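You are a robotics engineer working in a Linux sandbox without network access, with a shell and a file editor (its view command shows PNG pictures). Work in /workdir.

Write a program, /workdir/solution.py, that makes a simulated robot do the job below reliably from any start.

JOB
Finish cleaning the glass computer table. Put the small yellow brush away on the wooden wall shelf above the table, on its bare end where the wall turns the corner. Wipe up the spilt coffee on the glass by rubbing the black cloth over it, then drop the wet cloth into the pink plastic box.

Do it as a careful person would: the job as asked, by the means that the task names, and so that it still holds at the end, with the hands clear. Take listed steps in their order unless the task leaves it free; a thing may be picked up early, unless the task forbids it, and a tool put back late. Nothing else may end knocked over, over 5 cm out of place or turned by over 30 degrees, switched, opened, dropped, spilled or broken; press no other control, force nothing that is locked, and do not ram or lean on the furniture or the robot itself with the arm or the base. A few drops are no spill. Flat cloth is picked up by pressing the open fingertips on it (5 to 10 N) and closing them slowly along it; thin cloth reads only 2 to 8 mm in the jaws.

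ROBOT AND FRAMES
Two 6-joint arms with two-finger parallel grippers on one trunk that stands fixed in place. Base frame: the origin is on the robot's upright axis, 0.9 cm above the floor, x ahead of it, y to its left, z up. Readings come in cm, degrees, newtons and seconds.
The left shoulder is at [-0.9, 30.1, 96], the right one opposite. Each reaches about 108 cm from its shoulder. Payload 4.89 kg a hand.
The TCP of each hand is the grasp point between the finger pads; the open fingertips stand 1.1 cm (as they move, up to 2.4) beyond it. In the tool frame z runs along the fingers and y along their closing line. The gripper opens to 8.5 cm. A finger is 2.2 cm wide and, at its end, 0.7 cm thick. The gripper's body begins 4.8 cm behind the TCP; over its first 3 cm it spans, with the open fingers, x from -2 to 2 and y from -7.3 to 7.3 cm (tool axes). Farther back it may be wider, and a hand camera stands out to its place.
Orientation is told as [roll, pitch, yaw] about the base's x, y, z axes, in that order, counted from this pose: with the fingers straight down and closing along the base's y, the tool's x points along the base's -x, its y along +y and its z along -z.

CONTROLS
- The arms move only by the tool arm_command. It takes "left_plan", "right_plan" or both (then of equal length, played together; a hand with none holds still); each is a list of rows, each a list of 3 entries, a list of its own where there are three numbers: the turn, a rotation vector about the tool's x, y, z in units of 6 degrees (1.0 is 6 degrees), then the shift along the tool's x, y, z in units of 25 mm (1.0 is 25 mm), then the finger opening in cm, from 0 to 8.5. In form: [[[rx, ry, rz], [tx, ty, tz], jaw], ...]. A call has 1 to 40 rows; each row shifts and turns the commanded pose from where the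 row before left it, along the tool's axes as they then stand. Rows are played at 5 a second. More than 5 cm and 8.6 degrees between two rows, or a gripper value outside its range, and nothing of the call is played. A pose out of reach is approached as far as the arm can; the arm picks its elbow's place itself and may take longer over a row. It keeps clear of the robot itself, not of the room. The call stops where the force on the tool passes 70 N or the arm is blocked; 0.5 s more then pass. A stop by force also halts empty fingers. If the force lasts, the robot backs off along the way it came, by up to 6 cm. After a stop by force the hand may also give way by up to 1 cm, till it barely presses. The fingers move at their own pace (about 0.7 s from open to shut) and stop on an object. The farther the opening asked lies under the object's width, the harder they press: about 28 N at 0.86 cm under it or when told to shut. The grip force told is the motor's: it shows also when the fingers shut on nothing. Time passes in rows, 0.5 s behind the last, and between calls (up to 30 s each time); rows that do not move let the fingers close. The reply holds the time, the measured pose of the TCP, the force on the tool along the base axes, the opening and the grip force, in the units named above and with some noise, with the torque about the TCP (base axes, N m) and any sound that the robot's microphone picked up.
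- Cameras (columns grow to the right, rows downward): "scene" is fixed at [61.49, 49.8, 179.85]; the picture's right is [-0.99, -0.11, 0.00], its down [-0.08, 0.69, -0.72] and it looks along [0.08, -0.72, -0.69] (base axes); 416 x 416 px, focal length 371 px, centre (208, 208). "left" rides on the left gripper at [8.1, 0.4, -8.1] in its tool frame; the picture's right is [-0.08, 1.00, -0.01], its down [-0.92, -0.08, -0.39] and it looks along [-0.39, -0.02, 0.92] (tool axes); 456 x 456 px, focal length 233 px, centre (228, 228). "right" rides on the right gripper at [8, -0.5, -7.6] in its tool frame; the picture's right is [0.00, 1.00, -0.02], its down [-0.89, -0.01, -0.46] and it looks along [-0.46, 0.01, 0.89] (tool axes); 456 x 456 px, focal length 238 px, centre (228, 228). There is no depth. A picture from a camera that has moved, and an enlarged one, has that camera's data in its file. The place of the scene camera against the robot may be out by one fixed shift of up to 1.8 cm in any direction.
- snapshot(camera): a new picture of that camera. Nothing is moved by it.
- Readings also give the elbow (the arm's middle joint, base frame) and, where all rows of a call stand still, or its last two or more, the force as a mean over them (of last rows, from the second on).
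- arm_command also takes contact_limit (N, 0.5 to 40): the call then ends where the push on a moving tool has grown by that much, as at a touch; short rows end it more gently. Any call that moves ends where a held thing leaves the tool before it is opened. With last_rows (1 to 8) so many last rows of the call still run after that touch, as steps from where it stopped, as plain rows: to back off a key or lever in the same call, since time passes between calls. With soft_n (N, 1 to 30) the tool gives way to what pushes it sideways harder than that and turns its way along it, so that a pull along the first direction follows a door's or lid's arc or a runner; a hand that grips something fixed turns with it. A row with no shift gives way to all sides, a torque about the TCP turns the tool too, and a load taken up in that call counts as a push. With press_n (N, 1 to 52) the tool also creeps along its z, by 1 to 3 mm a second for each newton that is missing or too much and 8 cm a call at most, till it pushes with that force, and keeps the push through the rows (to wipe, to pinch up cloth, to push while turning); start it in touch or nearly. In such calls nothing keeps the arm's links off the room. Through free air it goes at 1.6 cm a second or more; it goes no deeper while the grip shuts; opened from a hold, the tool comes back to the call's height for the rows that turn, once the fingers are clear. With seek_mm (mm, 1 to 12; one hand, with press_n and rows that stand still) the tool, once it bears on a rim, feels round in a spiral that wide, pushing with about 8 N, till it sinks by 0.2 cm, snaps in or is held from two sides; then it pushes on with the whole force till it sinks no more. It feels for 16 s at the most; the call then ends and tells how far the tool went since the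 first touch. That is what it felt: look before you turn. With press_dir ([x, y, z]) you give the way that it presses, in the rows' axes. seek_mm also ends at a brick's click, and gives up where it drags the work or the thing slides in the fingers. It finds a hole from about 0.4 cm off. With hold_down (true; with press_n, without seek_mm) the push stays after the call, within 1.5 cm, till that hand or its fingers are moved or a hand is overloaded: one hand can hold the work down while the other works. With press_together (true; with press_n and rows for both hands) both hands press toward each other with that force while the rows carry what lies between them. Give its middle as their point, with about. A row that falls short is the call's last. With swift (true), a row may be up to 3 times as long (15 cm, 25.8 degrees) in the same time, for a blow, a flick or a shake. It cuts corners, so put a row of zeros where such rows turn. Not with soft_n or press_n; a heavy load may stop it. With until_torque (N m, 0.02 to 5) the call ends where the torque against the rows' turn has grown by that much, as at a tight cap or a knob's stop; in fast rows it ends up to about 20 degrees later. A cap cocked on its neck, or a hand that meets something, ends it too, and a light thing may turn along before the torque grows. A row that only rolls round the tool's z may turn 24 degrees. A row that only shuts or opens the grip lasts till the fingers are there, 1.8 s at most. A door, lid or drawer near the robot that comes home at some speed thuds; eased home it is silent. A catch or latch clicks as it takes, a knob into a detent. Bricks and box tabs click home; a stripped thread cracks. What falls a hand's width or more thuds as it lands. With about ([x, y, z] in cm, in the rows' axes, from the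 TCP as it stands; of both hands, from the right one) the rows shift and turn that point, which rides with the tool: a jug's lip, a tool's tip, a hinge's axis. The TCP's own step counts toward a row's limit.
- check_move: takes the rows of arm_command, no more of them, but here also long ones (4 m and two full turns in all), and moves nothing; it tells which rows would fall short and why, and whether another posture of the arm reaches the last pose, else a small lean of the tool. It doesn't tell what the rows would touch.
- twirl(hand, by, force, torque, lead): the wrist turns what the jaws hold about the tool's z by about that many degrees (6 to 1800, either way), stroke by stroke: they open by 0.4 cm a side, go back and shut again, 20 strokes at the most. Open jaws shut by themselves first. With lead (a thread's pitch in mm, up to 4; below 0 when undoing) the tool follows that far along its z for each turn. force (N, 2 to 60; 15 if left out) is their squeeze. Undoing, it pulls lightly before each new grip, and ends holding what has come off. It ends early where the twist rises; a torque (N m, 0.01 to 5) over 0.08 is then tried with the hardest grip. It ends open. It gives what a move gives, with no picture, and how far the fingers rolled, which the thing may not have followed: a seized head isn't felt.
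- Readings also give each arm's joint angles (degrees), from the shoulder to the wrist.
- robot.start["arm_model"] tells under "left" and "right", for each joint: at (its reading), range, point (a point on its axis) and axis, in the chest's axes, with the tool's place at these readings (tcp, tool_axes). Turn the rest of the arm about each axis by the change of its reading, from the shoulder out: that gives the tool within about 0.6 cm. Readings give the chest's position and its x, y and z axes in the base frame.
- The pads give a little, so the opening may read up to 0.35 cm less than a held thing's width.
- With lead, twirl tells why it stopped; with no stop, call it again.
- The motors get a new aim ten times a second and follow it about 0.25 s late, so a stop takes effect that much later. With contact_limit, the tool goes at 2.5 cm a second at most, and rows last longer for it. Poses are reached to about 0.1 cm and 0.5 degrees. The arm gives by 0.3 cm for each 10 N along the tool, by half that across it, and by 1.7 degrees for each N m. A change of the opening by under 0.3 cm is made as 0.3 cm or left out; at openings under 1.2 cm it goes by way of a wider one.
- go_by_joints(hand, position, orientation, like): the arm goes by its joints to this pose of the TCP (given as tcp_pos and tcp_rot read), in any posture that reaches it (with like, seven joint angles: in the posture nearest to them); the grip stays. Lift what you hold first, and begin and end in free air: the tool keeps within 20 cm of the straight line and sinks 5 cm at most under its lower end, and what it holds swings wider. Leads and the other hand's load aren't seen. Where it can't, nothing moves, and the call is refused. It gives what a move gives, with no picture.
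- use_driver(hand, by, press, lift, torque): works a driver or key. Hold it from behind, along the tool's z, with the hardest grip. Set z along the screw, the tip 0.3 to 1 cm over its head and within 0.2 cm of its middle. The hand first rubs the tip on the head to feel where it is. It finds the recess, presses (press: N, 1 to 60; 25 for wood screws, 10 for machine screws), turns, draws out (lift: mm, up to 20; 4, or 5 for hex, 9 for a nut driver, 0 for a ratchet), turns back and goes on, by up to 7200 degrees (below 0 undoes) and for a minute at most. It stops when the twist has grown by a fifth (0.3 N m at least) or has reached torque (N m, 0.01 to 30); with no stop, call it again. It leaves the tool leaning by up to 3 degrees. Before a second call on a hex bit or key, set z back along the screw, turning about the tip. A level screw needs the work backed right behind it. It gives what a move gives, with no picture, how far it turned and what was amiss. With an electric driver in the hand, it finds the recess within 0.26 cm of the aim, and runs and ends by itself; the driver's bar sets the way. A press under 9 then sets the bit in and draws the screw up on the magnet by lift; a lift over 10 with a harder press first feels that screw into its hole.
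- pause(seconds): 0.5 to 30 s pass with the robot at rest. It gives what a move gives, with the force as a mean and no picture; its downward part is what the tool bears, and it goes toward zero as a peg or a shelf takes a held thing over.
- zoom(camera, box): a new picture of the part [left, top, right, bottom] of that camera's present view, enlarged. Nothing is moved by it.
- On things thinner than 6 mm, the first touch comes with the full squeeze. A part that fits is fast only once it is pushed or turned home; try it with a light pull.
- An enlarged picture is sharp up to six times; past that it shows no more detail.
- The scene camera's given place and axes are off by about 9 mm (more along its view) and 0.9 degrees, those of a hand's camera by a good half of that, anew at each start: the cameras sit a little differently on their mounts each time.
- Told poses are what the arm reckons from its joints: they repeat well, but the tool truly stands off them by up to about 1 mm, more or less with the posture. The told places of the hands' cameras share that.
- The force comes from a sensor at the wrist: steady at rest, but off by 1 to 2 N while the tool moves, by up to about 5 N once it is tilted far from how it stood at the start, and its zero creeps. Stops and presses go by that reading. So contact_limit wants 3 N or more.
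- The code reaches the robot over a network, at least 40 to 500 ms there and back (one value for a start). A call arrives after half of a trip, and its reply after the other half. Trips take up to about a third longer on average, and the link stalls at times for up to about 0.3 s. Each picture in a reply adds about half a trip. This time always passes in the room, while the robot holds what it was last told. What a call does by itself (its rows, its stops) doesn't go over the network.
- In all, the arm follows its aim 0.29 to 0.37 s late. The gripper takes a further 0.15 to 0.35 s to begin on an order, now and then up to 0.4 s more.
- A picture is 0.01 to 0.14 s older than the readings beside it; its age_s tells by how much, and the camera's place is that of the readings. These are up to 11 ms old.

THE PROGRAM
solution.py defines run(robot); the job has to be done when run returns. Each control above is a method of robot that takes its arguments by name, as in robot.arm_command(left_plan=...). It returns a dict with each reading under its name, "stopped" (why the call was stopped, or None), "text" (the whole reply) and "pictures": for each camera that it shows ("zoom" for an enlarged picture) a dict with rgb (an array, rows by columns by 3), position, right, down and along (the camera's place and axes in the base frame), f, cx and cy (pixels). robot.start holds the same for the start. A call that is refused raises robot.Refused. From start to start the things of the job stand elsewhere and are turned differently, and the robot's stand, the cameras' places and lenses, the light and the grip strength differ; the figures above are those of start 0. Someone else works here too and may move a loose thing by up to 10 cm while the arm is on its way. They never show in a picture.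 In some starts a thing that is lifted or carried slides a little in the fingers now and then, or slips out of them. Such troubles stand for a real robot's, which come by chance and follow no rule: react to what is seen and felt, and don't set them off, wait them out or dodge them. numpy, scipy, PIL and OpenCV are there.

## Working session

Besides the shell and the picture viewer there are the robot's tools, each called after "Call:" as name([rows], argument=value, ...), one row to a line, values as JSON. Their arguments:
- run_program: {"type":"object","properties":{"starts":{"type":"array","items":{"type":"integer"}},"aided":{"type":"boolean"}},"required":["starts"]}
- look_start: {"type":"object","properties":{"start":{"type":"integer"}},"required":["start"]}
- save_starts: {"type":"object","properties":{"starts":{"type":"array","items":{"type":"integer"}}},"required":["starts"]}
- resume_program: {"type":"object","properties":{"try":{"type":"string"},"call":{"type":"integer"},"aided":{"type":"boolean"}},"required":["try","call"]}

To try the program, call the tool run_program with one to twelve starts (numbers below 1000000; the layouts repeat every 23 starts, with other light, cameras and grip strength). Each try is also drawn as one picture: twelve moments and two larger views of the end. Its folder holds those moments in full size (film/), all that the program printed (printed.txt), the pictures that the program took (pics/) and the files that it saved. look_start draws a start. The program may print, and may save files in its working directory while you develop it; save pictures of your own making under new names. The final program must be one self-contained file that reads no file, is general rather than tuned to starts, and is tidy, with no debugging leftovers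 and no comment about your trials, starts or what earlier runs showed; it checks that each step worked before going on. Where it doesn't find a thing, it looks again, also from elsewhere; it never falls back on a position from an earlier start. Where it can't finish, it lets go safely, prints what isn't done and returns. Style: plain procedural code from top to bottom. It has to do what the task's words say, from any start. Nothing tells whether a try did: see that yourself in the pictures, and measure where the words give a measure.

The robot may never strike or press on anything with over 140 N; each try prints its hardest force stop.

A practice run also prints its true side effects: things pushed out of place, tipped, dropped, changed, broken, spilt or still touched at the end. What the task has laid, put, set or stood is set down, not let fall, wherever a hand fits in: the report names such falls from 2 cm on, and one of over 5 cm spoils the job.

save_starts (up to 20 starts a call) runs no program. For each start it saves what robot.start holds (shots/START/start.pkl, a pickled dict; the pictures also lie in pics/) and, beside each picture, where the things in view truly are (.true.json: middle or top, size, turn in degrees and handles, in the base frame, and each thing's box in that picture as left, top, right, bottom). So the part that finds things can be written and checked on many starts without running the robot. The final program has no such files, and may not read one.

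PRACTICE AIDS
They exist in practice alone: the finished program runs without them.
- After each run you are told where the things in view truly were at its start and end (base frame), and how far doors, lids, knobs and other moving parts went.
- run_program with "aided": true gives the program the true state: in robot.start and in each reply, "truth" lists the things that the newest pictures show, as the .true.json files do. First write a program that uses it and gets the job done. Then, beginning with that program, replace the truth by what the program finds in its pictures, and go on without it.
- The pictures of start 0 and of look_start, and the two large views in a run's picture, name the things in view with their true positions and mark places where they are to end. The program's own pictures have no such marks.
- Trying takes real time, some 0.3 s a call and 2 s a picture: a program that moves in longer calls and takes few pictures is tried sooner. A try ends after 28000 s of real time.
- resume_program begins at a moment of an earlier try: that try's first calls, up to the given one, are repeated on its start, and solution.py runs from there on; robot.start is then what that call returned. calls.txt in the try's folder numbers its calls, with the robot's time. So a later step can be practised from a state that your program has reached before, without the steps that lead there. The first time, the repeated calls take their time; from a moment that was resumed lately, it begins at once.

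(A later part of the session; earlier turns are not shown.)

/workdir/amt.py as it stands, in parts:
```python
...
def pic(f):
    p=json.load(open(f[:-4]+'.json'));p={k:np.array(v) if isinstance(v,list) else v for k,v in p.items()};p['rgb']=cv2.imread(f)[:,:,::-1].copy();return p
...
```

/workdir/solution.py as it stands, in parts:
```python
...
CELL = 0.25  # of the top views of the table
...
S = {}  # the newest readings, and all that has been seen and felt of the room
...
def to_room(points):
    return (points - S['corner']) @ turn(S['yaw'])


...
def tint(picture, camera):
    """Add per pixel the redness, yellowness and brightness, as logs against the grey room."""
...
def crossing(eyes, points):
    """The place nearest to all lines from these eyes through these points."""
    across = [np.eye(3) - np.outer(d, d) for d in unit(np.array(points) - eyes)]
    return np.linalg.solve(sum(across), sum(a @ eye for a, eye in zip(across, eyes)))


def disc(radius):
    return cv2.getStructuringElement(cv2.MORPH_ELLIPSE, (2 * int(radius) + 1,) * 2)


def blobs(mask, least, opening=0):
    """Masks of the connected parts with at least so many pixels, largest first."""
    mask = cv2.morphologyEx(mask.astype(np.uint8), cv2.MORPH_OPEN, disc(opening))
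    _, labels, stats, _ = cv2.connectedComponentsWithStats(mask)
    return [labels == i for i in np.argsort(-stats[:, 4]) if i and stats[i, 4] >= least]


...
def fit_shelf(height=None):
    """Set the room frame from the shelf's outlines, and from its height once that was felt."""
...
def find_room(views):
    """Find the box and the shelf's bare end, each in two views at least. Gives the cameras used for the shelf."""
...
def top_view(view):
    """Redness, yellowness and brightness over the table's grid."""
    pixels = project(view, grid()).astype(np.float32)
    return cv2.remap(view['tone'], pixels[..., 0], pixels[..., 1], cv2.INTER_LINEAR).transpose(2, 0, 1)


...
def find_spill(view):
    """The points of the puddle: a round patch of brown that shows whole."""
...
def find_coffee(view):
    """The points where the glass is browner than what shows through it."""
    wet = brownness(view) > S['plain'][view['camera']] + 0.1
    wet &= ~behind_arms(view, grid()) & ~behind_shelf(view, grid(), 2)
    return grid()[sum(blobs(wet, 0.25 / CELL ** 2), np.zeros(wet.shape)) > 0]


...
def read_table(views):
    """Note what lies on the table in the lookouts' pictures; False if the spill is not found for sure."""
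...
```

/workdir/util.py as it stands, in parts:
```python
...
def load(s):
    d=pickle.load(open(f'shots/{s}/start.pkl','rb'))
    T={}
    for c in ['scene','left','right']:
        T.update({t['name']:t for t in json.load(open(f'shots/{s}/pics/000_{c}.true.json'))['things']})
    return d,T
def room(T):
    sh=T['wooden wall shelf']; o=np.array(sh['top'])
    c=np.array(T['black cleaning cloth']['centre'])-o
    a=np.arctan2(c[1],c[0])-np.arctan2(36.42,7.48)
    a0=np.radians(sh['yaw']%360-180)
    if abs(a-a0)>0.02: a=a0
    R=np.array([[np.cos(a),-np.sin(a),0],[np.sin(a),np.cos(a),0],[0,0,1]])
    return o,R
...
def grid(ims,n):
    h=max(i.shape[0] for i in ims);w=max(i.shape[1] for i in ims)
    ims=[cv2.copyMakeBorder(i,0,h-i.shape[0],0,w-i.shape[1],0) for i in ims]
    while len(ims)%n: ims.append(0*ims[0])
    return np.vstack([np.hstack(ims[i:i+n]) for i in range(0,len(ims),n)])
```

```bash
cd /workdir && sed -n 640,902p solution.py
```

```text
def holds_cloth(hand):
    """Whether the hand's camera sees dark under the fingertips; less will do if the jaws feel something."""
    view, q, width = snapshot(hand), pose(hand), S['now'][hand + '_grip_width']
    sides = np.outer(np.linspace(-1.5, 1.5, 7), tool_axes(q)[0, :, 1])
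    points = np.vstack([q[:3] + sides - depth * UP for depth in (1.5, 2.5, 3.5)])
    u, v = np.clip(project(view, points), 0, len(view['tone']) - 1).astype(int).T
    dark = np.mean(view['tone'][v, u, 2] < -0.9)
    return width < 2 and dark > (0.25 if width > 0.05 else 0.85)


def lookout(hand, short):
    """A pose above the arm's work, so far short of the table's middle, that shows the table."""
    middle = from_room([20, 20, S['table']])
    out = (middle - SHOULDER[hand]) * [1, 1, 0]
    return gaze(hand, unit(out) * np.clip(np.linalg.norm(out) - short, 27, 102 - short), S['table'] + 76, middle)


def search(finder):
    """Look for a thing on the table from one place after another; None if it shows nowhere."""
    for hand in sorted(HANDS, key=lambda hand: pose(hand)[2]):
        go_home(hand)
    for camera, short in (('left', 0), ('right', 0), ('left', 38), ('right', 38), ('scene', 0)):
        if short:
            travel(camera, lookout(camera, short))
        found = finder(table_view(camera))
        if short:
            go_home(camera)
        if found is not None:
            return found
    return None


def confirm_spill(view, sightings):
    """The points of the spill if this view shows it where an earlier one did; else the sighting is kept."""
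    spill = find_spill(view)
    if spill is not None:
        for earlier in sightings:
            shift = spill.mean(0) - earlier.mean(0)
            if np.linalg.norm(shift) < 8:
                return earlier + shift / 2
        sightings.append(spill)
    return None


def free_spots(angle, half_length, margin):
    """Places on the bare table where a thing of this heading and length has room."""
    p = to_room(grid())
    free = (p[..., 0] > S['edge']) & (p[..., 0] < to_room(S['spill'])[:, 0].max() + 8) & ~S['clutter']
    free &= (p[..., 1] > to_room(S['spill'])[:, 1].max()) & (p[..., 1] < to_room(S['box'][:3])[1])
    free &= distances(grid())[1] > 2
    room = cv2.distanceTransform(free.astype(np.uint8), cv2.DIST_L2, 3) * CELL
    steps = np.outer(np.linspace(-half_length, half_length, 7) / CELL, heading(angle - S['yaw'])[:2]).astype(int)
    room = np.min([np.roll(room, step, (0, 1)) for step in steps], axis=0)
    return grid()[::8, ::8][room[::8, ::8] > margin]


# ---------------------------------------------------------------- looking round

def survey_room():
    """Turn the hand cameras to where the fixed camera shows wood and pink, and pan till shelf and box are found."""
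    views = {camera: tint(picture, camera) for camera, picture in S['robot'].start['pictures'].items()}
    for hand in HANDS:
        S['lens'][hand] = (views[hand]['eye'] - pose(hand)[:3]) @ tool_axes(pose(hand))[0]
    scene = views['scene']
    board, box = (LONGEST_REACH * heading(0) + height * UP for height in FURNITURE_HEIGHTS)  # else straight ahead
    if boards := wood(scene):
        edge = on_level(scene, outline(boards[0]), board[2])
        board = edge[np.argmin(np.linalg.norm(edge[:, :2], axis=1))]
    if (pixels := pink_outline(scene)) is not None:
        box = on_level(scene, pixels.mean(0), box[2])
    out = {hand: (pose(hand)[:3] - SHOULDER[hand]) * [1, 1, 0] for hand in HANDS}
    out = {hand: unit(v) * min(np.linalg.norm(v), 42) for hand, v in out.items()}
    pans, found = [0, -25, 25, -55, 55], False
    while pans:
        targets, pan = {'left': (board + box) / 2, 'right': 0.78 * board + 0.22 * box}, turn(pans.pop(0))
        move_hands({hand: [gaze(hand, out[hand], SURVEY_HEIGHT, pan @ targets[hand])] for hand in HANDS})
        cameras = find_room([snapshot('right'), snapshot('left'), scene])
        if cameras == set(HANDS):
            return True
        if cameras and not found:  # aim better, so that both hands see the shelf's end
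            board, box, pans, found = S['board'][:3], S['box'][:3], [0, -5, 5], True
    return found


def survey_table():
    """From the hands' lookouts, find the spill, the table's height and near edge, and the cloth."""
    S['home'] = {hand: lookout(hand, 55) for hand in HANDS}
    move_hands({hand: [S['home'][hand]] for hand in HANDS})
    views = [table_view(hand) for hand in HANDS]
    spills = [find_spill(view) for view in views]
    middles = [spill.mean(0) for spill in spills if spill is not None]
    if len(middles) == 2 and np.linalg.norm(middles[0] - middles[1]) < 8:
        S['table'] = 0.7 * crossing([view['eye'] for view in views], middles)[2] + 0.3 * S['table']
    return read_table(views)


def read_table(views):
    """Note what lies on the table in the lookouts' pictures; False if the spill is not found for sure."""
    sightings = []
    spill = search(lambda view: confirm_spill(view, sightings))
    if spill is None and len(sightings) != 1:
        return False
    S['spill'] = sightings[0] if spill is None else spill
    boxes = [box for view in views if (box := find_box(view)) is not None]
    S['box'] = np.mean(boxes, axis=0) if boxes else S['box']

    p, middle = to_room(grid()), to_room(S['spill'].mean(0))
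    brightness = np.max([top_view(view)[2] for view in views], axis=0)
    frame = np.median(brightness[:, np.abs(p[0, :, 1] - middle[1] - 10) < 15], axis=1) < -0.4
    S['edge'] = p[np.argmax(frame | (p[:, 0, 0] > middle[0] - 8)), 0, 0]

    S.setdefault('cloth', S['spill'])
    S['clutter'] = (p[..., 0] < S['edge']) | (p[..., 1] < middle[1] - 10)
    S['frame'] = widened(brightness < -0.4, 1.5) & (p[..., 0] < S['edge'] + 9)
    cloths = [cloth for view in views if (cloth := find_cloth(view)) is not None]
    S['cloth'] = min(cloths, key=lambda cloth: np.linalg.norm(cloth.mean(0) - S['cloth'].mean(0)), default=S['cloth'])
    away = np.linalg.norm(grid() - S['cloth'].mean(0), axis=-1) > 11
    S['frame'] = widened(brightness < -0.4, 1.5) & away & (np.linalg.norm(p - middle, axis=-1) > 9)
    dark = np.any([dark_patches(view) for view in views], axis=0)
    S['clutter'] |= widened(dark, 2) & away & (p[..., 0] > middle[0] + 10)

    covered_up = np.linalg.norm(grid() - S['spill'].mean(0), axis=-1) < np.ptp(S['spill'], axis=0).max() / 2 + 2
    for view in views:
        brown = np.where(covered_up, 0, brownness(view))
        beside = np.percentile(brown[brown.any(1)], 75, axis=0)  # floor and wall run along the table
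        brown = np.where(covered_up | ~away, beside, brown)
        S['plain'][view['camera']] = cv2.dilate(np.maximum(cv2.blur(brown, (3, 3)), 0), disc(2))
    return True


# ---------------------------------------------------------------- the brush

def setting_down(hand, places, lean):
    """The best pose in which a hand that leans so lays the brush at one of the (spot, heading, cost)."""
    poses = [make_pose(hand, spot, angle, lean, angle) for spot, angle, _ in places]
    options = [[q, raised(q, 4), standoff(q, 3)] for q in poses]
    return cheapest(poses, [place[2] for place in places] + strain(hand, options, BRUSH_JAW))


def shelf_places():
    """Places near the middle of the bare end where the whole brush lies on the board."""
    half = S['depth'] / 2
    return [(from_room([half - x, y - half, S['shelf']]), S['yaw'] + angle, (x + y) / 4)
            for x, y, angle in itertools.product((0, 3), (0, 2.5, 5), range(0, 360, 15))
            if np.all([x, y] + 9 * np.abs(heading(angle)[:2]) < half - 2)]


def passing_places(taker):
    """Free places on the table where this hand could take the brush."""
    places = [(spot, angle) for angle in S['yaw'] + np.arange(0, 360, 30) for spot in free_spots(angle, 7, 3.5)
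              if np.any(np.abs((S['cloth'][::7] - spot) @ turn(angle))[:, :2] > [9, 4], axis=1).all()]
    grips = [[make_pose(taker, spot + 2 * unit((spot - SHOULDER[taker]) * [1, 1, 0]), angle + flip, 15, angle + flip)]
             for spot, angle in places for flip in (0, 180)]
    costs = strain(taker, grips, BRUSH_JAW).reshape(-1, 2).min(1) if places else []
    return sorted([(spot, angle, cost + np.linalg.norm(spot - S['spill'].mean(0)) / 6)
                   for (spot, angle), cost in zip(places, costs)], key=lambda place: place[2])[:60]


def brush_grip(hand, brush, places, like=None):
    """The best pose for taking the brush so that it can be laid level at one of the places, and its cost."""
    laying = {lean: setting_down(hand, places, lean)[1] for lean in range(-35, 36, 5)}
    poses, costs = [], []
    for along, angle in itertools.product((0, -1.5, 1.5, -3, 3), (brush[3], brush[3] + 180)):
        point = brush[:3] + along * heading(brush[3])
        on_cloth = np.all(np.abs((S['cloth'] - point) @ turn(angle)) < [2, BRUSH_JAW / 2 + 1.2, 9], axis=1).any()
        poses += [make_pose(hand, point, angle, lean, angle) for lean in laying]
        costs += [along ** 2 / 5 + 2 * on_cloth + cost / 2 for cost in laying.values()]
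    if like is not None:  # keep to the grip that the hand is set for
        costs += np.linalg.norm((poses - like)[:, 3:], axis=1) / 15
    return cheapest(poses, costs + strain(hand, [[q, standoff(q, 10)] for q in poses], BRUSH_JAW))


def level_of(point):
    return 'shelf' if point[2] > (S['shelf'] + S['table']) / 2 else 'table'


def take_brush(hand, brush, places):
    """Hover, look again, feel for the surface and grip. Gives the fingertips' height over it, or None."""
    S['jaw'][hand], level = BRUSH_JAW, level_of(brush)
    grip = brush_grip(hand, brush, places)[0]
    for back in (10, 14, 7, 17, 10):
        if grip is None or not (travel(hand, standoff(grip, back)) or travel(hand, standoff(grip, 10))):
            return None
        brush, aimed = find_brush(snapshot(hand), level), grip
        if brush is not None:
            grip = brush_grip(hand, brush, places, aimed)[0]
            if grip is not None and np.linalg.norm((grip - aimed)[:3]) < 3.5 and abs(grip[5] - aimed[5]) < 12:
                break
    else:
        return None
    if move(hand, [raised(grip, 4)]) or not touch(hand, grip, 4):
        return None
    felt = pose(hand)[2] - finger_drop(grip, BRUSH_JAW)
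    move(hand, [np.r_[grip[:2], pose(hand)[2] + 0.2, grip[3:]]])  # the fingers reach farther as they shut
    set_jaw(hand, [2.5, 1.5, 0, 0, 0])
    if not holds_brush(hand):
        let_go(hand, BRUSH_JAW)
        return None
    if level == 'table':
        S['table'] = S['box'][2] = felt
    return pose(hand)[2] - felt


def finger_drop(q, jaw):
    """How far the lowest edge of the fingers lies under a pose's point."""
    lean = np.radians(np.linalg.norm(q[3:5]))
    return 1.1 * np.sin(lean) - 1.3 * (jaw / 8.5) ** 2 * np.cos(lean)


def holds_brush(hand):
    return 0.5 < S['now'][hand + '_grip_width'] < 3


def let_go(hand, jaw):
    set_jaw(hand, [min(2, jaw), jaw, jaw])
    move(hand, [raised(pose(hand), 2), standoff(pose(hand), 6)])


def lay_brush(hand, goal, over):
    """Carry the brush to a pose and set it down by touch; True if it was still held then."""
    arrived = travel(hand, standoff(goal, 3), True, then=[raised(goal, 5)])
    if not (arrived and holds_brush(hand) and touch(hand, goal, 7) and holds_brush(hand)):
        return False
    height = pose(hand)[2] - over
    if level_of(goal) == 'shelf' and height < S['shelf'] + 3:
        fit_shelf(height)
    let_go(hand, BRUSH_JAW)
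    return True


def brush_on_shelf():
    """Look for the brush on the shelf from above, with the nearer hand and else the fixed camera."""
    middle = from_room([S['depth'] / 2, -S['depth'] / 2, S['shelf']])
    hand = min(HANDS, key=lambda hand: np.linalg.norm(middle - SHOULDER[hand]))
    travel(hand, gaze(hand, 33 * unit((middle - SHOULDER[hand]) * [1, 1, 0]), S['shelf'] + 44, middle))
    for camera in (hand, 'scene'):
        brush = find_brush(close_up(camera, middle + CUBE * [40, 40, 0]), 'shelf')
        if brush is not None:
            return brush
    return None


def on_bare_end(brush):
    half = S['depth'] / 2
    return level_of(brush) == 'shelf' and np.abs(to_room(brush[:3])[:2] - [half, -half]).max() < half - 4


def brush_plan(brush, misses):
    """The cost, the hand and the places for the next move: to the shelf, or to within the other hand's reach."""
    shelf = shelf_places()
    plans = [(brush_grip(hand, brush, shelf)[1] + 5 * misses.count(hand), hand, shelf) for hand in HANDS]
    giver = max(HANDS, key=lambda hand: setting_down(hand, shelf, 15)[1])
    if min(plan[0] for plan in plans) > 7 and level_of(brush) == 'table' and (places := passing_places(OTHER[giver])):
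        plans.append((brush_grip(giver, brush, places)[1] + 5 * misses.count(giver) + 4, giver, places))
    return min(plans, key=lambda plan: plan[0])


def put_brush_away():
    """Take the brush wherever it lies till it is set down on the shelf's bare end and has stayed there."""
    misses, shelved = [], False
    for _ in range(9):
        brush = search(find_brush)
        if brush is None and (brush := brush_on_shelf()) is None:
```

```bash
cd /workdir && cat runs/021_start244/printed.txt | tail -20; ls runs/021_start244; wc -l runs/021_start244/calls.txt; head -c 6000 runs/021_start244/calls.txt; cat t26.py; cat t28.py; cat util.py; cat amt.py
```

```text
Not done: coffee may be left on the glass.
calls.txt
film
film.png
pics
printed.txt
solution.py
321 runs/021_start244/calls.txt
1 2.5 s arm_command
2 2.8 s snapshot
3 3.1 s snapshot
4 5.5 s arm_command
5 5.8 s snapshot
6 6.2 s zoom
7 6.6 s snapshot
8 7.0 s zoom
9 7.4 s snapshot
10 7.8 s zoom
11 8.2 s snapshot
12 8.6 s zoom
13 9.1 s snapshot
14 9.5 s zoom
15 15.0 s arm_command
16 15.3 s snapshot
17 17.1 s arm_command
18 19.8 s arm_command
19 21.0 s arm_command
20 23.5 s arm_command
21 29.9 s arm_command
22 34.1 s arm_command
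23 36.4 s arm_command
24 38.0 s arm_command
25 41.0 s arm_command
26 41.3 s snapshot
27 41.7 s zoom
28 44.3 s arm_command
29 44.5 s snapshot
30 44.9 s zoom
31 45.3 s snapshot
32 45.7 s zoom
33 46.1 s snapshot
34 46.5 s zoom
35 47.1 s snapshot
36 47.5 s zoom
37 55.7 s snapshot
38 56.1 s zoom
39 60.6 s arm_command
40 60.8 s snapshot
41 62.7 s arm_command
42 65.9 s arm_command
43 69.6 s arm_command
44 71.7 s arm_command
45 72.0 s snapshot
46 76.0 s arm_command
47 78.3 s arm_command
48 80.9 s arm_command
49 83.6 s arm_command
50 85.7 s arm_command
51 88.2 s arm_command
52 91.0 s arm_command
53 93.2 s arm_command
54 95.7 s arm_command
55 98.4 s arm_command
56 100.5 s arm_command
57 103.0 s arm_command
58 106.4 s arm_command
59 106.7 s snapshot
60 107.0 s zoom
61 107.5 s snapshot
62 114.7 s arm_command
63 117.1 s arm_command
64 120.0 s arm_command
65 123.0 s arm_command
66 125.2 s arm_command
67 128.1 s arm_command
68 131.0 s arm_command
69 133.2 s arm_command
70 136.1 s arm_command
71 139.1 s arm_command
72 141.2 s arm_command
73 144.2 s arm_command
74 147.1 s arm_command
75 149.3 s arm_command
76 152.3 s arm_command
77 155.1 s arm_command
78 155.4 s snapshot
79 155.8 s zoom
80 156.2 s snapshot
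81 164.2 s arm_command
82 166.7 s arm_command
83 168.8 s arm_command
84 171.3 s arm_command
85 173.7 s arm_command
86 175.8 s arm_command
87 178.3 s arm_command
88 180.6 s arm_command
89 182.8 s arm_command
90 185.8 s arm_command
91 186.1 s snapshot
92 186.5 s zoom
93 186.9 s snapshot
94 196.8 s arm_command
95 199.3 s arm_command
96 207.4 s arm_command
97 215.6 s arm_command
98 223.7 s arm_command
99 227.2 s arm_command
100 227.4 s snapshot
101 227.8 s zoom
102 228.2 s snapshot
103 239.3 s arm_command
104 241.6 s arm_command
105 244.5 s arm_command
106 247.4 s arm_command
107 249.5 s arm_command
108 252.4 s arm_command
109 255.3 s arm_command
110 257.3 s arm_command
111 260.2 s arm_command
112 263.1 s arm_command
113 265.1 s arm_command
114 268.0 s arm_command
115 270.9 s arm_command
116 273.0 s arm_command
117 276.1 s arm_command
118 280.0 s arm_command
119 280.2 s snapshot
120 280.6 s zoom
121 281.0 s snapshot
122 291.5 s arm_command
123 293.7 s arm_command
124 298.2 s arm_command
125 302.8 s arm_command
126 307.3 s arm_command
127 310.8 s arm_command
128 311.1 s snapshot
129 311.4 s zoom
130 311.9 s snapshot
131 323.1 s arm_command
132 325.6 s arm_command
133 328.5 s arm_command
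134 331.4 s arm_command
135 333.7 s arm_command
136 336.6 s arm_command
137 339.5 s arm_command
138 341.8 s arm_command
139 344.7 s arm_command
140 347.6 s arm_command
141 349.9 s arm_command
142 352.8 s arm_command
143 355.7 s arm_command
144 357.9 s arm_command
145 360.8 s arm_command
146 364.3 s arm_command
147 364.5 s snapshot
148 364.9 s zoom
149 365.3 s snapshot
150 376.5 s arm_command
151 378.8 s arm_command
152 383.3 s arm_command
153 387.8 s arm_command
154 392.4 s arm_command
155 395.8 s arm_command
156 396.1 s snapshot
157 396.4 s zoom
158 396.9 s snapshot
159 407.3 s arm_command
160 409.6 s arm_command
161 411.7 s arm_command
162 414.2 s arm_command
163 416.4 s arm_command
164 418.5 s arm_command
165 421.0 s arm_command
166 423.1 s arm_command
167 425.4 s arm_command
168 428.3 s arm_command
169 428.6 s snapshot
170 429.0 s zoom
171 429.4 s snapshot
172 439.6 s arm_command
173 441.9 s arm_command
174 446.4 s arm_command
175 450.9 s arm_command
176 455.4 s arm_command
177 458.9 s arm_command
178 459.1 s snapshot
179 459.5 s zoom
180 460.0 s snapshot
181 471.6 s arm_command
182 473.9 s arm_command
183 476.9 s arm_command
184 479.8 s arm_command
185 482.0 s arm_command
186 484.9 s arm_command
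187 487.9 s arm_command
188 490.0 s arm_command
189 492.9 s arm_command
190 495.9 s arm_command
191 498.0 s arm_command
192 500.9 s arm_command
193 503.9 s arm_command
194 506.1 s arm_command
195 509.0 s arm_command
196 512.5 s arm_command
197 512.7 s snapshot
198 513.1 s zoom
199 513.5 s snapshot
200 525.4 s arm_command
201 527.6 s arm_command
202 532.2 s arm_command
203 536.7 s arm_command
204 541.2 s arm_command
205 544.8 s arm_command
206 545.1 s snapshot
207 545.5 s zoom
208 545.9 s snapshot
209 557.2 s arm_command
210 559.6 s arm_command
211 561.7 s arm_command
212 564.2 s arm_command
213 566.3 s arm_command
214 568.5 s arm_command
215 571.1 s arm_command
216 573.2 s arm_command
217 575.3 s arm_command
218 580.3 s arm_command
219 580.6 s snapshot
220 581.0 s zoom
221 581.4 s snapshot
222 591.4 s arm_command
223 593.7 s arm_command
224 598.2 s arm_command
225 602.7 s arm_command
226 607.2 s arm_command
227 610.9 s arm_command
228 611.1 s snapshot
229 611.5 s zoom
230 611.9 s snapshot
231 623.8 s arm_command
232 626.2 s arm_command
233 629.2 s arm_command
234 632.2 s arm_command
235 634.5 s arm_command
236 637.4 s arm_command
237 641.2 s arm_command
238 643.4 s arm_command
239 646.3 s arm_command
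240 649.2 s arm_command
241 651.5 s arm_command
242 654.4 s arm_command
243 657.4 s arm_command
244 659.5 s arm_command
245 662.4 s arm_command
246 665.9 s arm_command
247 666.1 s snapshot
248 666.5 s zoom
249 667.0 s snapshot
250 681.1 s arm_command
251 683.4 s arm_command
252 687.9 s arm_command
253 692.5 s arm_command
254 697.0 s arm_command
255 700.9 s arm_command
256 701.1 s snapshot
257 701.5 s zoom
258 702.0 s snapshot
259 714.6 s arm_command
260 717.0 s arm_command
261 719.1 s arm_command
262 721.6 s arm_command
263 723.8 s arm_command
264 725.9 s arm_command
265 728.4 s arm_command
266 730.6 s arm_command
267 732.9 s arm_command
268 735.8 s arm_command
269 736.0 s snapshot
270 736.4 s zoom
271 736.8 s snapshot
272 747.5 s arm_comimport sys,glob,re
from amt import pic
from util import *
ims=[]
for s in (165,):
    d,T=load(s%23);o,R=room(T);Z=sorted(glob.glob('runs/019_start%d/pics/*zoom.png'%s))[-7:]
    for f in Z:
        im=ortho(pic(f),o,R,-41.1,(-5,15),(10,42),8).astype(np.float32);bg=np.median(im.reshape(-1,3),0)
        ims.append(np.clip(150+400*(im/bg-1),0,255).astype('uint8')[...,::-1].copy())
cv2.imwrite('pics/m.png',grid(ims,7))
import glob,sys,re
from amt import pic
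import util
import numpy as np
np.set_printoptions(precision=1,suppress=True,linewidth=170)
exec(open('solution.py').read())
d='runs/020_start177/pics/';S['grey']={}
V={c:tint(pic(d+'000_%s.png'%c),c) for c in('left','right','scene')}
print(find_room([tint(pic(d+'002_right.png'),'right'),tint(pic(d+'003_left.png'),'left'),V['scene']]),S['table'],S['shelf'])
S['table']=75.6;fit_shelf(116.7);ims=[]
for f,c in (('007','left'),('032','left'),('035','right')):
    v=tint(pic(d+f+'_zoom.png'),c);sp=find_spill(v);print(f,None if sp is None else (to_room(sp.mean(0))[:2],len(sp)/16))
    r,y,b=top_view(v);m=(r>.1)&(y>.15)
    im=np.clip(150*np.exp(np.dstack([b-y,b,b+r])),0,255).astype('uint8');im[m&~(cv2.erode(m.astype('uint8'),disc(1))>0)]=(0,255,0);ims.append(im)
    for bl in blobs(m,12*16,3): print('   ',to_room(grid()[bl].mean(0))[:2],bl.sum()/16,np.median(np.dstack([r,y,b])[bl],0)*100)
cv2.imwrite('pics/m.png',util.grid(ims,3))
print('eye',v['eye'],to_room(v['eye']))
bl=blobs(m,12*16,3)[0];c=grid()[bl].mean(0)
print('round',len(outline(bl))**2/16,bl.sum(),'behind',behind_shelf(v,c),to_room(on_level(v,project(v,c),S['shelf'])),S['corner'],S['depth'])
for f in ('028_right','041_right','048_right','053_left','055_right'): print(f,to_room(pic(d+f+'.png')['position']))
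out=[]
for t in (75.4,75.6,75.8,76.0):
    for z in (116.6,116.8,117.0):
        S['table']=t;fit_shelf(z);out.append(int(to_room(find_spill(v).mean(0))[0]))
print('spill x',out)
import pickle, json, numpy as np, cv2
def load(s):
    d=pickle.load(open(f'shots/{s}/start.pkl','rb'))
    T={}
    for c in ['scene','left','right']:
        T.update({t['name']:t for t in json.load(open(f'shots/{s}/pics/000_{c}.true.json'))['things']})
    return d,T
def room(T):
    sh=T['wooden wall shelf']; o=np.array(sh['top'])
    c=np.array(T['black cleaning cloth']['centre'])-o
    a=np.arctan2(c[1],c[0])-np.arctan2(36.42,7.48)
    a0=np.radians(sh['yaw']%360-180)
    if abs(a-a0)>0.02: a=a0
    R=np.array([[np.cos(a),-np.sin(a),0],[np.sin(a),np.cos(a),0],[0,0,1]])
    return o,R
def proj(p,P):
    d=np.asarray(P,float)-p['position']
    z=d@np.array(p['along'])
    return np.stack([p['cx']+p['f']*(d@np.array(p['right']))/z,p['cy']+p['f']*(d@np.array(p['down']))/z],-1)
def ortho(p,o,R,z,xr,yr,k):
    X,Y=np.meshgrid(np.arange(xr[0],xr[1],1/k),np.arange(yr[1],yr[0],-1/k))
    P=np.stack([X,Y,0*X+z],-1)@R.T+o
    uv=proj(p,P).astype(np.float32)-.5
    return cv2.remap(p['rgb'],uv[...,0],uv[...,1],cv2.INTER_CUBIC)
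def grid(ims,n):
    h=max(i.shape[0] for i in ims);w=max(i.shape[1] for i in ims)
    ims=[cv2.copyMakeBorder(i,0,h-i.shape[0],0,w-i.shape[1],0) for i in ims]
    while len(ims)%n: ims.append(0*ims[0])
    return np.vstack([np.hstack(ims[i:i+n]) for i in range(0,len(ims),n)])
import sys,glob,re
from util import *
def pic(f):
    p=json.load(open(f[:-4]+'.json'));p={k:np.array(v) if isinstance(v,list) else v for k,v in p.items()};p['rgb']=cv2.imread(f)[:,:,::-1].copy();return p
if __name__=='__main__':
  for run in sys.argv[1:]:
    s=int(re.search(r'start(\d+)',run)[1])%23;d,T=load(s);o,R=room(T);out=[]
    for f in sorted(glob.glob(run+'/pics/*zoom.png')):
        im=cv2.GaussianBlur(ortho(pic(f),o,R,-41.1,(-5,14),(10,31),5).astype(np.float32),(0,0),1)+1
        bg=np.percentile(im.reshape(-1,3),85,axis=0)
        L=np.log(im/bg);w=L[...,0]-L[...,2];m=(w>.15)&(L[...,0]>-.7)
        if (L[...,0]<-.9).mean()<.03: out.append('%s: A%.0f w%.2f S%.0f'%(f[-12:-9],m.sum()/25,np.median(w[m]) if m.any() else 0,w[m].sum()/25))
    print(run,' | '.join(out))
```

```bash
cd /workdir && ls runs/021_start244/pics/*zoom.png | tr '\n' ' '; cat mont.py; python3 mont.py 6 260 runs/021_start244/pics/*zoom.png
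```

```text
runs/021_start244/pics/007_zoom.png runs/021_start244/pics/009_zoom.png runs/021_start244/pics/011_zoom.png runs/021_start244/pics/013_zoom.png runs/021_start244/pics/015_zoom.png runs/021_start244/pics/032_zoom.png runs/021_start244/pics/036_zoom.png runs/021_start244/pics/038_zoom.png runs/021_start244/pics/040_zoom.png runs/021_start244/pics/043_zoom.png runs/021_start244/pics/046_zoom.png runs/021_start244/pics/076_zoom.png runs/021_start244/pics/101_zoom.png runs/021_start244/pics/117_zoom.png runs/021_start244/pics/129_zoom.png runs/021_start244/pics/151_zoom.png runs/021_start244/pics/162_zoom.png runs/021_start244/pics/184_zoom.png runs/021_start244/pics/194_zoom.png runs/021_start244/pics/208_zoom.png runs/021_start244/pics/218_zoom.png runs/021_start244/pics/239_zoom.png runs/021_start244/pics/249_zoom.png runs/021_start244/pics/263_zoom.png runs/021_start244/pics/273_zoom.png runs/021_start244/pics/294_zoom.png runs/021_start244/pics/304_zoom.png runs/021_start244/pics/318_zoom.png runs/021_start244/pics/327_zoom.png runs/021_start244/pics/347_zoom.png runs/021_start244/pics/357_zoom.png import sys,glob,cv2
from util import grid
n=int(sys.argv[1]);sz=int(sys.argv[2]);ims=[]
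for f in sys.argv[3:]:
    im=cv2.imread(f);im=cv2.resize(im,(sz,int(sz*im.shape[0]/im.shape[1])),interpolation=cv2.INTER_AREA)
    im=(255*(im/255.)**.7).astype('uint8')
    cv2.putText(im,f.split('/')[1][:16]+' '+f.split('/')[-1][:-4],(3,14),0,.45,(0,255,255));ims.append(im)
cv2.imwrite('pics/m.png',grid(ims,n))
```

View /workdir/pics/m.png

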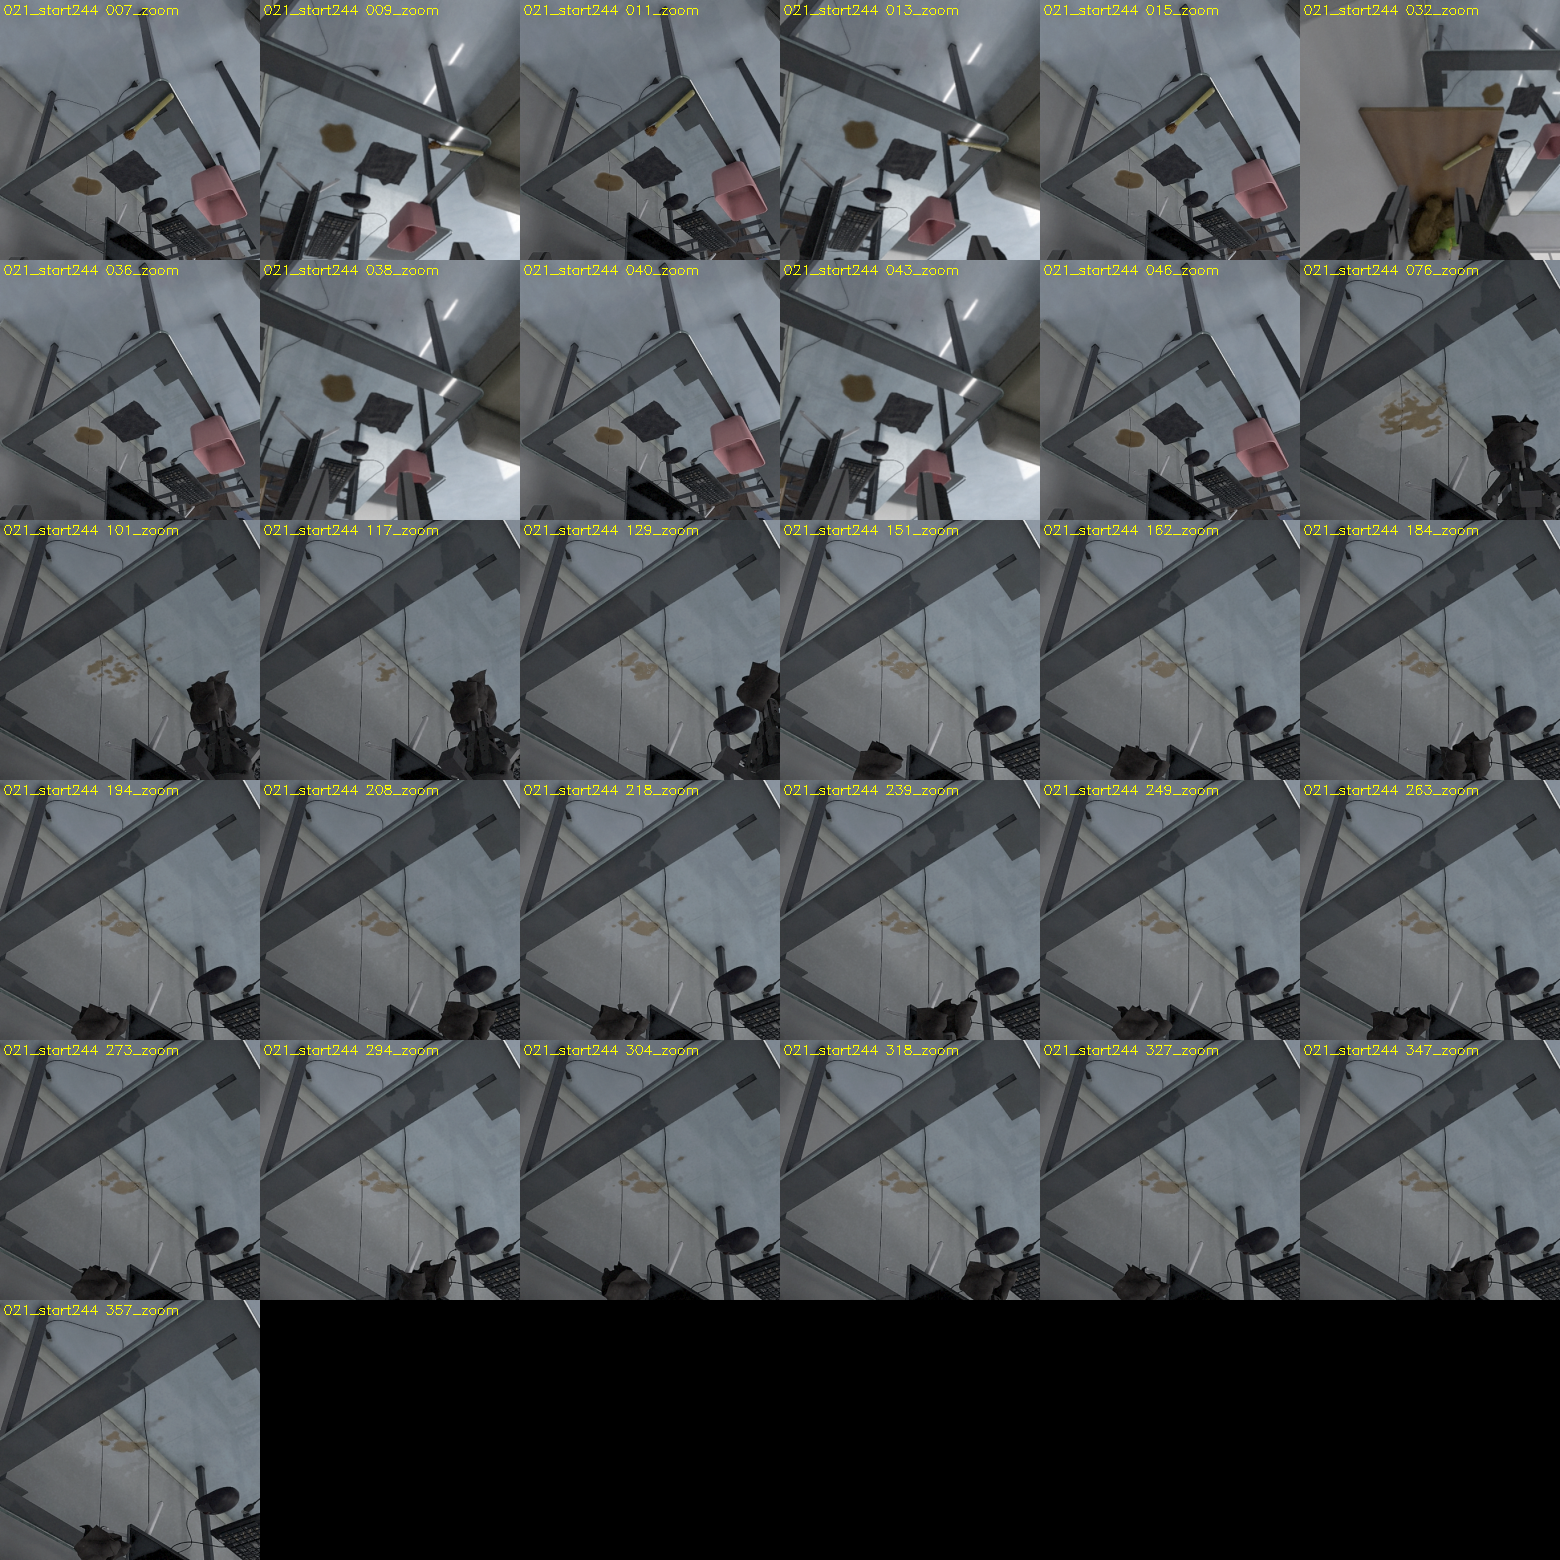

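```bash
cd /workdir && ls runs/021_start244/pics | grep png | sed -n 1,170p | tr '\n' ' '; cat runs/021_start244/pics/140*.json; cat mock.py | head -80
```

```text
000_left.png 000_right.png 000_scene.png 002_right.png 003_left.png 006_left.png 007_zoom.png 008_right.png 009_zoom.png 010_left.png 011_zoom.png 012_right.png 013_zoom.png 014_left.png 015_zoom.png 018_right.png 031_right.png 032_zoom.png 035_left.png 036_zoom.png 037_right.png 038_zoom.png 039_left.png 040_zoom.png 041_right.png 043_zoom.png 044_left.png 046_zoom.png 048_right.png 056_right.png 075_left.png 076_zoom.png 077_right.png 100_left.png 101_zoom.png 102_right.png 116_left.png 117_zoom.png 118_right.png 128_left.png 129_zoom.png 130_right.png 150_left.png 151_zoom.png 152_right.png 161_left.png 162_zoom.png 163_right.png 183_left.png 184_zoom.png 185_right.png 193_left.png 194_zoom.png 195_right.png 207_left.png 208_zoom.png 209_right.png 217_left.png 218_zoom.png 219_right.png 238_left.png 239_zoom.png 240_right.png 248_left.png 249_zoom.png 250_right.png 262_left.png 263_zoom.png 264_right.png 272_left.png 273_zoom.png 274_right.png 293_left.png 294_zoom.png 295_right.png 303_left.png 304_zoom.png 305_right.png 317_left.png 318_zoom.png 319_right.png 326_left.png 327_zoom.png 328_right.png 346_left.png 347_zoom.png 349_right.png 356_left.png 357_zoom.png 358_right.png 359_right.png 361_right.png 370_right.png 371_right.png import sys,time,traceback
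from util import load,room
import numpy as np
np.set_printoptions(precision=1,suppress=True,linewidth=170)
exec(open('solution.py').read())
VERB='-v' in sys.argv;RND='-r' in sys.argv
W={}
class Rob:
    class Refused(Exception):pass
    def __init__(s,d):
        s.start=d;s.st={h:(np.array(d[h+'_tcp_pos']),DOWN.copy()) for h in HANDS};s.t=0;s.w={h:8.5 for h in HANDS}
    def arm_command(s,contact_limit=None,press_n=None,press_dir=None,**pl):
        stop=None;n=len(list(pl.values())[0]);assert 0<n<=40
        for i in range(n):
            for k,rows in pl.items():
                h=k[:-5];r,t,j=rows[i];p,A=s.st[h];assert np.linalg.norm(r)*6<=(8.6 if np.any(t) or np.any(r[:2]) else 24) and np.linalg.norm(t)*2.5<=5
                p=p+A@np.array(t)*2.5;A=A@Rot.from_rotvec(np.radians(np.array(r)*6)).as_matrix();s.st[h]=p,A
                tip=p+TIP*A[:,2]
                if j<1 and s.w[h]>1.3 and tip[2]<W['table']+3:
                    if np.linalg.norm(tip-W['brush'][:3])<4: W['held']=h,'brush'
                    else: W['held']=h,'cloth'
                    W['ev'].append('%s:%s l%.0f o%.0f'%(h[0],W['held'][1][0],np.degrees(np.arccos(min(1,-A[2,2]))),np.linalg.norm((tip-W[W['held'][1]][:3])[:2])))
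                if W.get('held') and W['held'][0]==h:
                    if j>1.6:
                        z=W['shelf'] if tip[2]>W['shelf']-3 else W['table']
                        W[W['held'][1]]=np.r_[tip[:2],z,bearing(A[:,0])];W['held']=None;W['ev'].append('>%s l%.0f'%((to_room(tip)-[0,0,z]).round().astype(int).tolist(),np.degrees(np.arccos(min(1,-A[2,2])))))
                    elif W['held'][1]=='brush': j=1.1
                s.w[h]=j
                S['now']=s.rep(None)
                if 'box' in S:
                    sp,g=margins(h,pose(h)[None],j);W['gap']=min(W['gap'],(g[0],s.t,str(to_room(tip).round())+'/'.join(f.name for f in traceback.extract_stack()[2:-3])));W['spare']=min(W['spare'],g[0]) if abs(r[2])>3 else W['spare']
                if press_n and np.any(t):W['wiper']=h
                z=W['shelf'] if tip[2]>W['shelf']-3 else W['table']
                if contact_limit and tip[2]<z+.1: stop='touch'
            s.t+=.2
            if stop:break
        s.t+=.8
        return s.rep(stop)
    def rep(s,stop):
        r={'stopped':stop,'clock':s.t}
        for h,(p,A) in s.st.items(): r.update({h+'_tcp_pos':p,h+'_tcp_rot':Rot.from_matrix(A@DOWN).as_euler('xyz',degrees=True),h+'_grip_width':s.w[h],h+'_force':[0,0,0]})
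        return r
def sq(c): return c[:3]+np.array([[x,y,0] for x in np.arange(-6.5,7,.5) for y in np.arange(-6.5,7,.5)])@turn(S['yaw']).T
def snapshot(c):return {'camera':c,'eye':np.zeros(3)}
def close_up(c,p):return snapshot(c)
def find_room(v):S.update(W['room']);return set(HANDS)
def fit_shelf(h):pass
def find_spill(v):return None
def find_box(v):return W['room']['box']
def find_brush(v,level='table'):return W['brush'] if (level=='table')==(W['brush'][2]<100) else None
def find_cloth(v):return sq(W['cloth'])
def holds_cloth(h):return W.get('held')==(h,'cloth')
def cloth_in_box(v):return True
def follow_box(v):pass
def find_coffee(v):W['n']+=1;return S['spill'][:0 if W['n']>3 else None]
def read_table(v):
    g=grid();p=to_room(g);S['spill']=g[np.linalg.norm(g-W['pud'],axis=-1)<5];S['edge']=2.3;S['cloth']=sq(W['cloth']);S['clutter']=(p[...,0]>36)&(p[...,1]<30);return True
for s in [int(a) for a in sys.argv[1:] if a.isdigit()] or range(23):
    d,T=load(s);o,R=room(T);b=T['pink plastic box'];br=T['small yellow brush'];t=o[2]-41.1;W.clear()
    W.update(ev=[],n=0,gap=(99,0,''),spare=99,shelf=o[2],table=t,pud=o+R@[4.5,20.5,-41.1],brush=np.r_[br['centre'][:2],t,br['yaw']],cloth=np.r_[T['black cleaning cloth']['centre'][:2],t])
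    W['room']=dict(yaw=bearing(R[:,0]),corner=(o+R@[-15,13,0])*[1,1,0],shelf=o[2],table=t,depth=27.5,box=np.r_[b['centre'][:2],t,b['yaw']+90,b['size'][1],b['size'][0],b['size'][2]])
    if RND:
        while 1:
            p=W['brush'][:3]+np.random.uniform(4,10)*heading(np.random.uniform(0,360));a=W['brush'][3]+np.random.uniform(-20,20);x=(p-o)@R
            e=(p+np.outer([-7,0,8],heading(a))-o)@R
            if x[0]>-11 and x[1]<57 and not np.any((e[:,0]>17)&(e[:,1]>48)):break
        W['brush']=np.r_[p,a];W['ev'].append(str(np.r_[x[:2],wrap(a-W['room']['yaw'])].round()))
    t0=time.time();rb=Rob(d);run(rb)
    print(s,'t%.0f cpu%.0f gap%.1f@%.0f%s sp%.1f'%(rb.t,time.time()-t0,*W['gap'],W['spare']),'|',' '.join(W['ev']),flush=True)cat: 'runs/021_start244/pics/140*.json': No such file or directory
```

```bash
cd /workdir && cat > t30.py <<'E'
import glob,sys,re
from amt import pic
import util
import numpy as np
np.set_printoptions(precision=1,suppress=True,linewidth=170)
exec(open('solution.py').read())
d='runs/021_start244/pics/';S.update(grey={},plain={},lens={})
V={c:tint(pic(d+'000_%s.png'%c),c) for c in('left','right','scene')}
print(find_room([tint(pic(d+'002_right.png'),'right'),tint(pic(d+'003_left.png'),'left'),V['scene']]),S['table'],S['shelf'])
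_,T=util.load(244%23);o,R=util.room(T);print(o)
def behind_arms(v,p): return np.zeros(p.shape[:-1],bool)
L,Rr=tint(pic(d+'036_zoom.png'),'left'),tint(pic(d+'038_zoom.png'),'right')
m=[find_spill(v).mean(0) for v in (L,Rr)];z=crossing([L['eye'],Rr['eye']],m)[2];print(z)
S['table']=S['box'][2]=z;fit_shelf(z+41.1)
def search(f):
    for v in (L,Rr):
        r=f(v)
        if r is not None:return r
read_table([L,Rr]);print('spill',to_room(S['spill'].mean(0)),'edge',S['edge'])
ims=[]
for f in ['036']+[x[-12:-9] for x in sorted(glob.glob(d+'*zoom.png'))[11:22]]:
    v=tint(pic(d+f+'_zoom.png'),'left');c=find_coffee(v)
    r,y,b=top_view(v);m=np.zeros(r.shape,bool);ij=((to_room(c)[:,:2]-[-8,-14])/CELL).round().astype(int);m[ij[:,0],ij[:,1]]=1
    print(f,len(c)/16,[(to_room(grid()[bl].mean(0))[:2].round().tolist(),bl.sum()/16) for bl in blobs(m,8)][:6])
    im=np.clip(150*np.exp(np.dstack([b-y,b,b+r])),0,255).astype('uint8');im[m&~(cv2.erode(m.astype('uint8'),disc(1))>0)]=(0,255,0);ims.append(cv2.resize(im[:200],None,fx=1.5,fy=1.5))
cv2.imwrite('pics/m.png',util.grid(ims,4))
E
python3 t30.py
```

```text
{'left', 'right'} 69.71694075192791 115.4733013953338
[ 70.3 -51.7 116. ]
74.57839740520433
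spill [19.3  7.6 74.6] edge 1.7500000000000016
036 80.875 [([19.0, 8.0], np.float64(80.875))]
076 463.1875 [([20.0, 8.0], np.float64(460.375)), ([31.0, 2.0], np.float64(0.8125)), ([26.0, 4.0], np.float64(0.5))]
101 363.75 [([21.0, 8.0], np.float64(287.8125)), ([26.0, 18.0], np.float64(26.875)), ([30.0, -4.0], np.float64(15.5625)), ([11.0, -5.0], np.float64(9.875)), ([22.0, 3.0], np.float64(5.75)), ([24.0, 0.0], np.float64(3.4375))]
117 364.5625 [([27.0, 11.0], np.float64(142.0625)), ([18.0, -0.0], np.float64(138.1875)), ([26.0, 18.0], np.float64(30.875)), ([11.0, 12.0], np.float64(23.375)), ([12.0, 18.0], np.float64(11.875)), ([21.0, 8.0], np.float64(3.1875))]
129 311.1875 [([28.0, 11.0], np.float64(96.375)), ([20.0, 16.0], np.float64(65.4375)), ([14.0, -2.0], np.float64(39.875)), ([13.0, 8.0], np.float64(35.0)), ([28.0, -3.0], np.float64(12.625)), ([12.0, 18.0], np.float64(10.4375))]
151 416.0625 [([21.0, 7.0], np.float64(402.125)), ([32.0, -3.0], np.float64(6.5625)), ([32.0, -0.0], np.float64(2.5625)), ([22.0, 6.0], np.float64(1.5)), ([15.0, 25.0], np.float64(1.0625)), ([25.0, 1.0], np.float64(0.6875))]
162 443.25 [([21.0, 7.0], np.float64(441.5625)), ([15.0, 25.0], np.float64(1.0))]
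184 461.5 [([21.0, 7.0], np.float64(458.375)), ([13.0, 11.0], np.float64(1.5)), ([15.0, 25.0], np.float64(1.0625)), ([19.0, 11.0], np.float64(0.5625))]
194 440.5625 [([22.0, 4.0], np.float64(341.25)), ([17.0, 16.0], np.float64(97.5)), ([15.0, 25.0], np.float64(1.0))]
208 447.0625 [([21.0, 7.0], np.float64(445.3125)), ([15.0, 25.0], np.float64(1.0625))]
218 429.5 [([21.0, 7.0], np.float64(426.4375)), ([13.0, 10.0], np.float64(1.25)), ([15.0, 25.0], np.float64(1.0))]
239 445.3125 [([21.0, 6.0], np.float64(441.875)), ([13.0, 11.0], np.float64(1.0625)), ([15.0, 25.0], np.float64(0.9375)), ([33.0, 1.0], np.float64(0.8125))]
```

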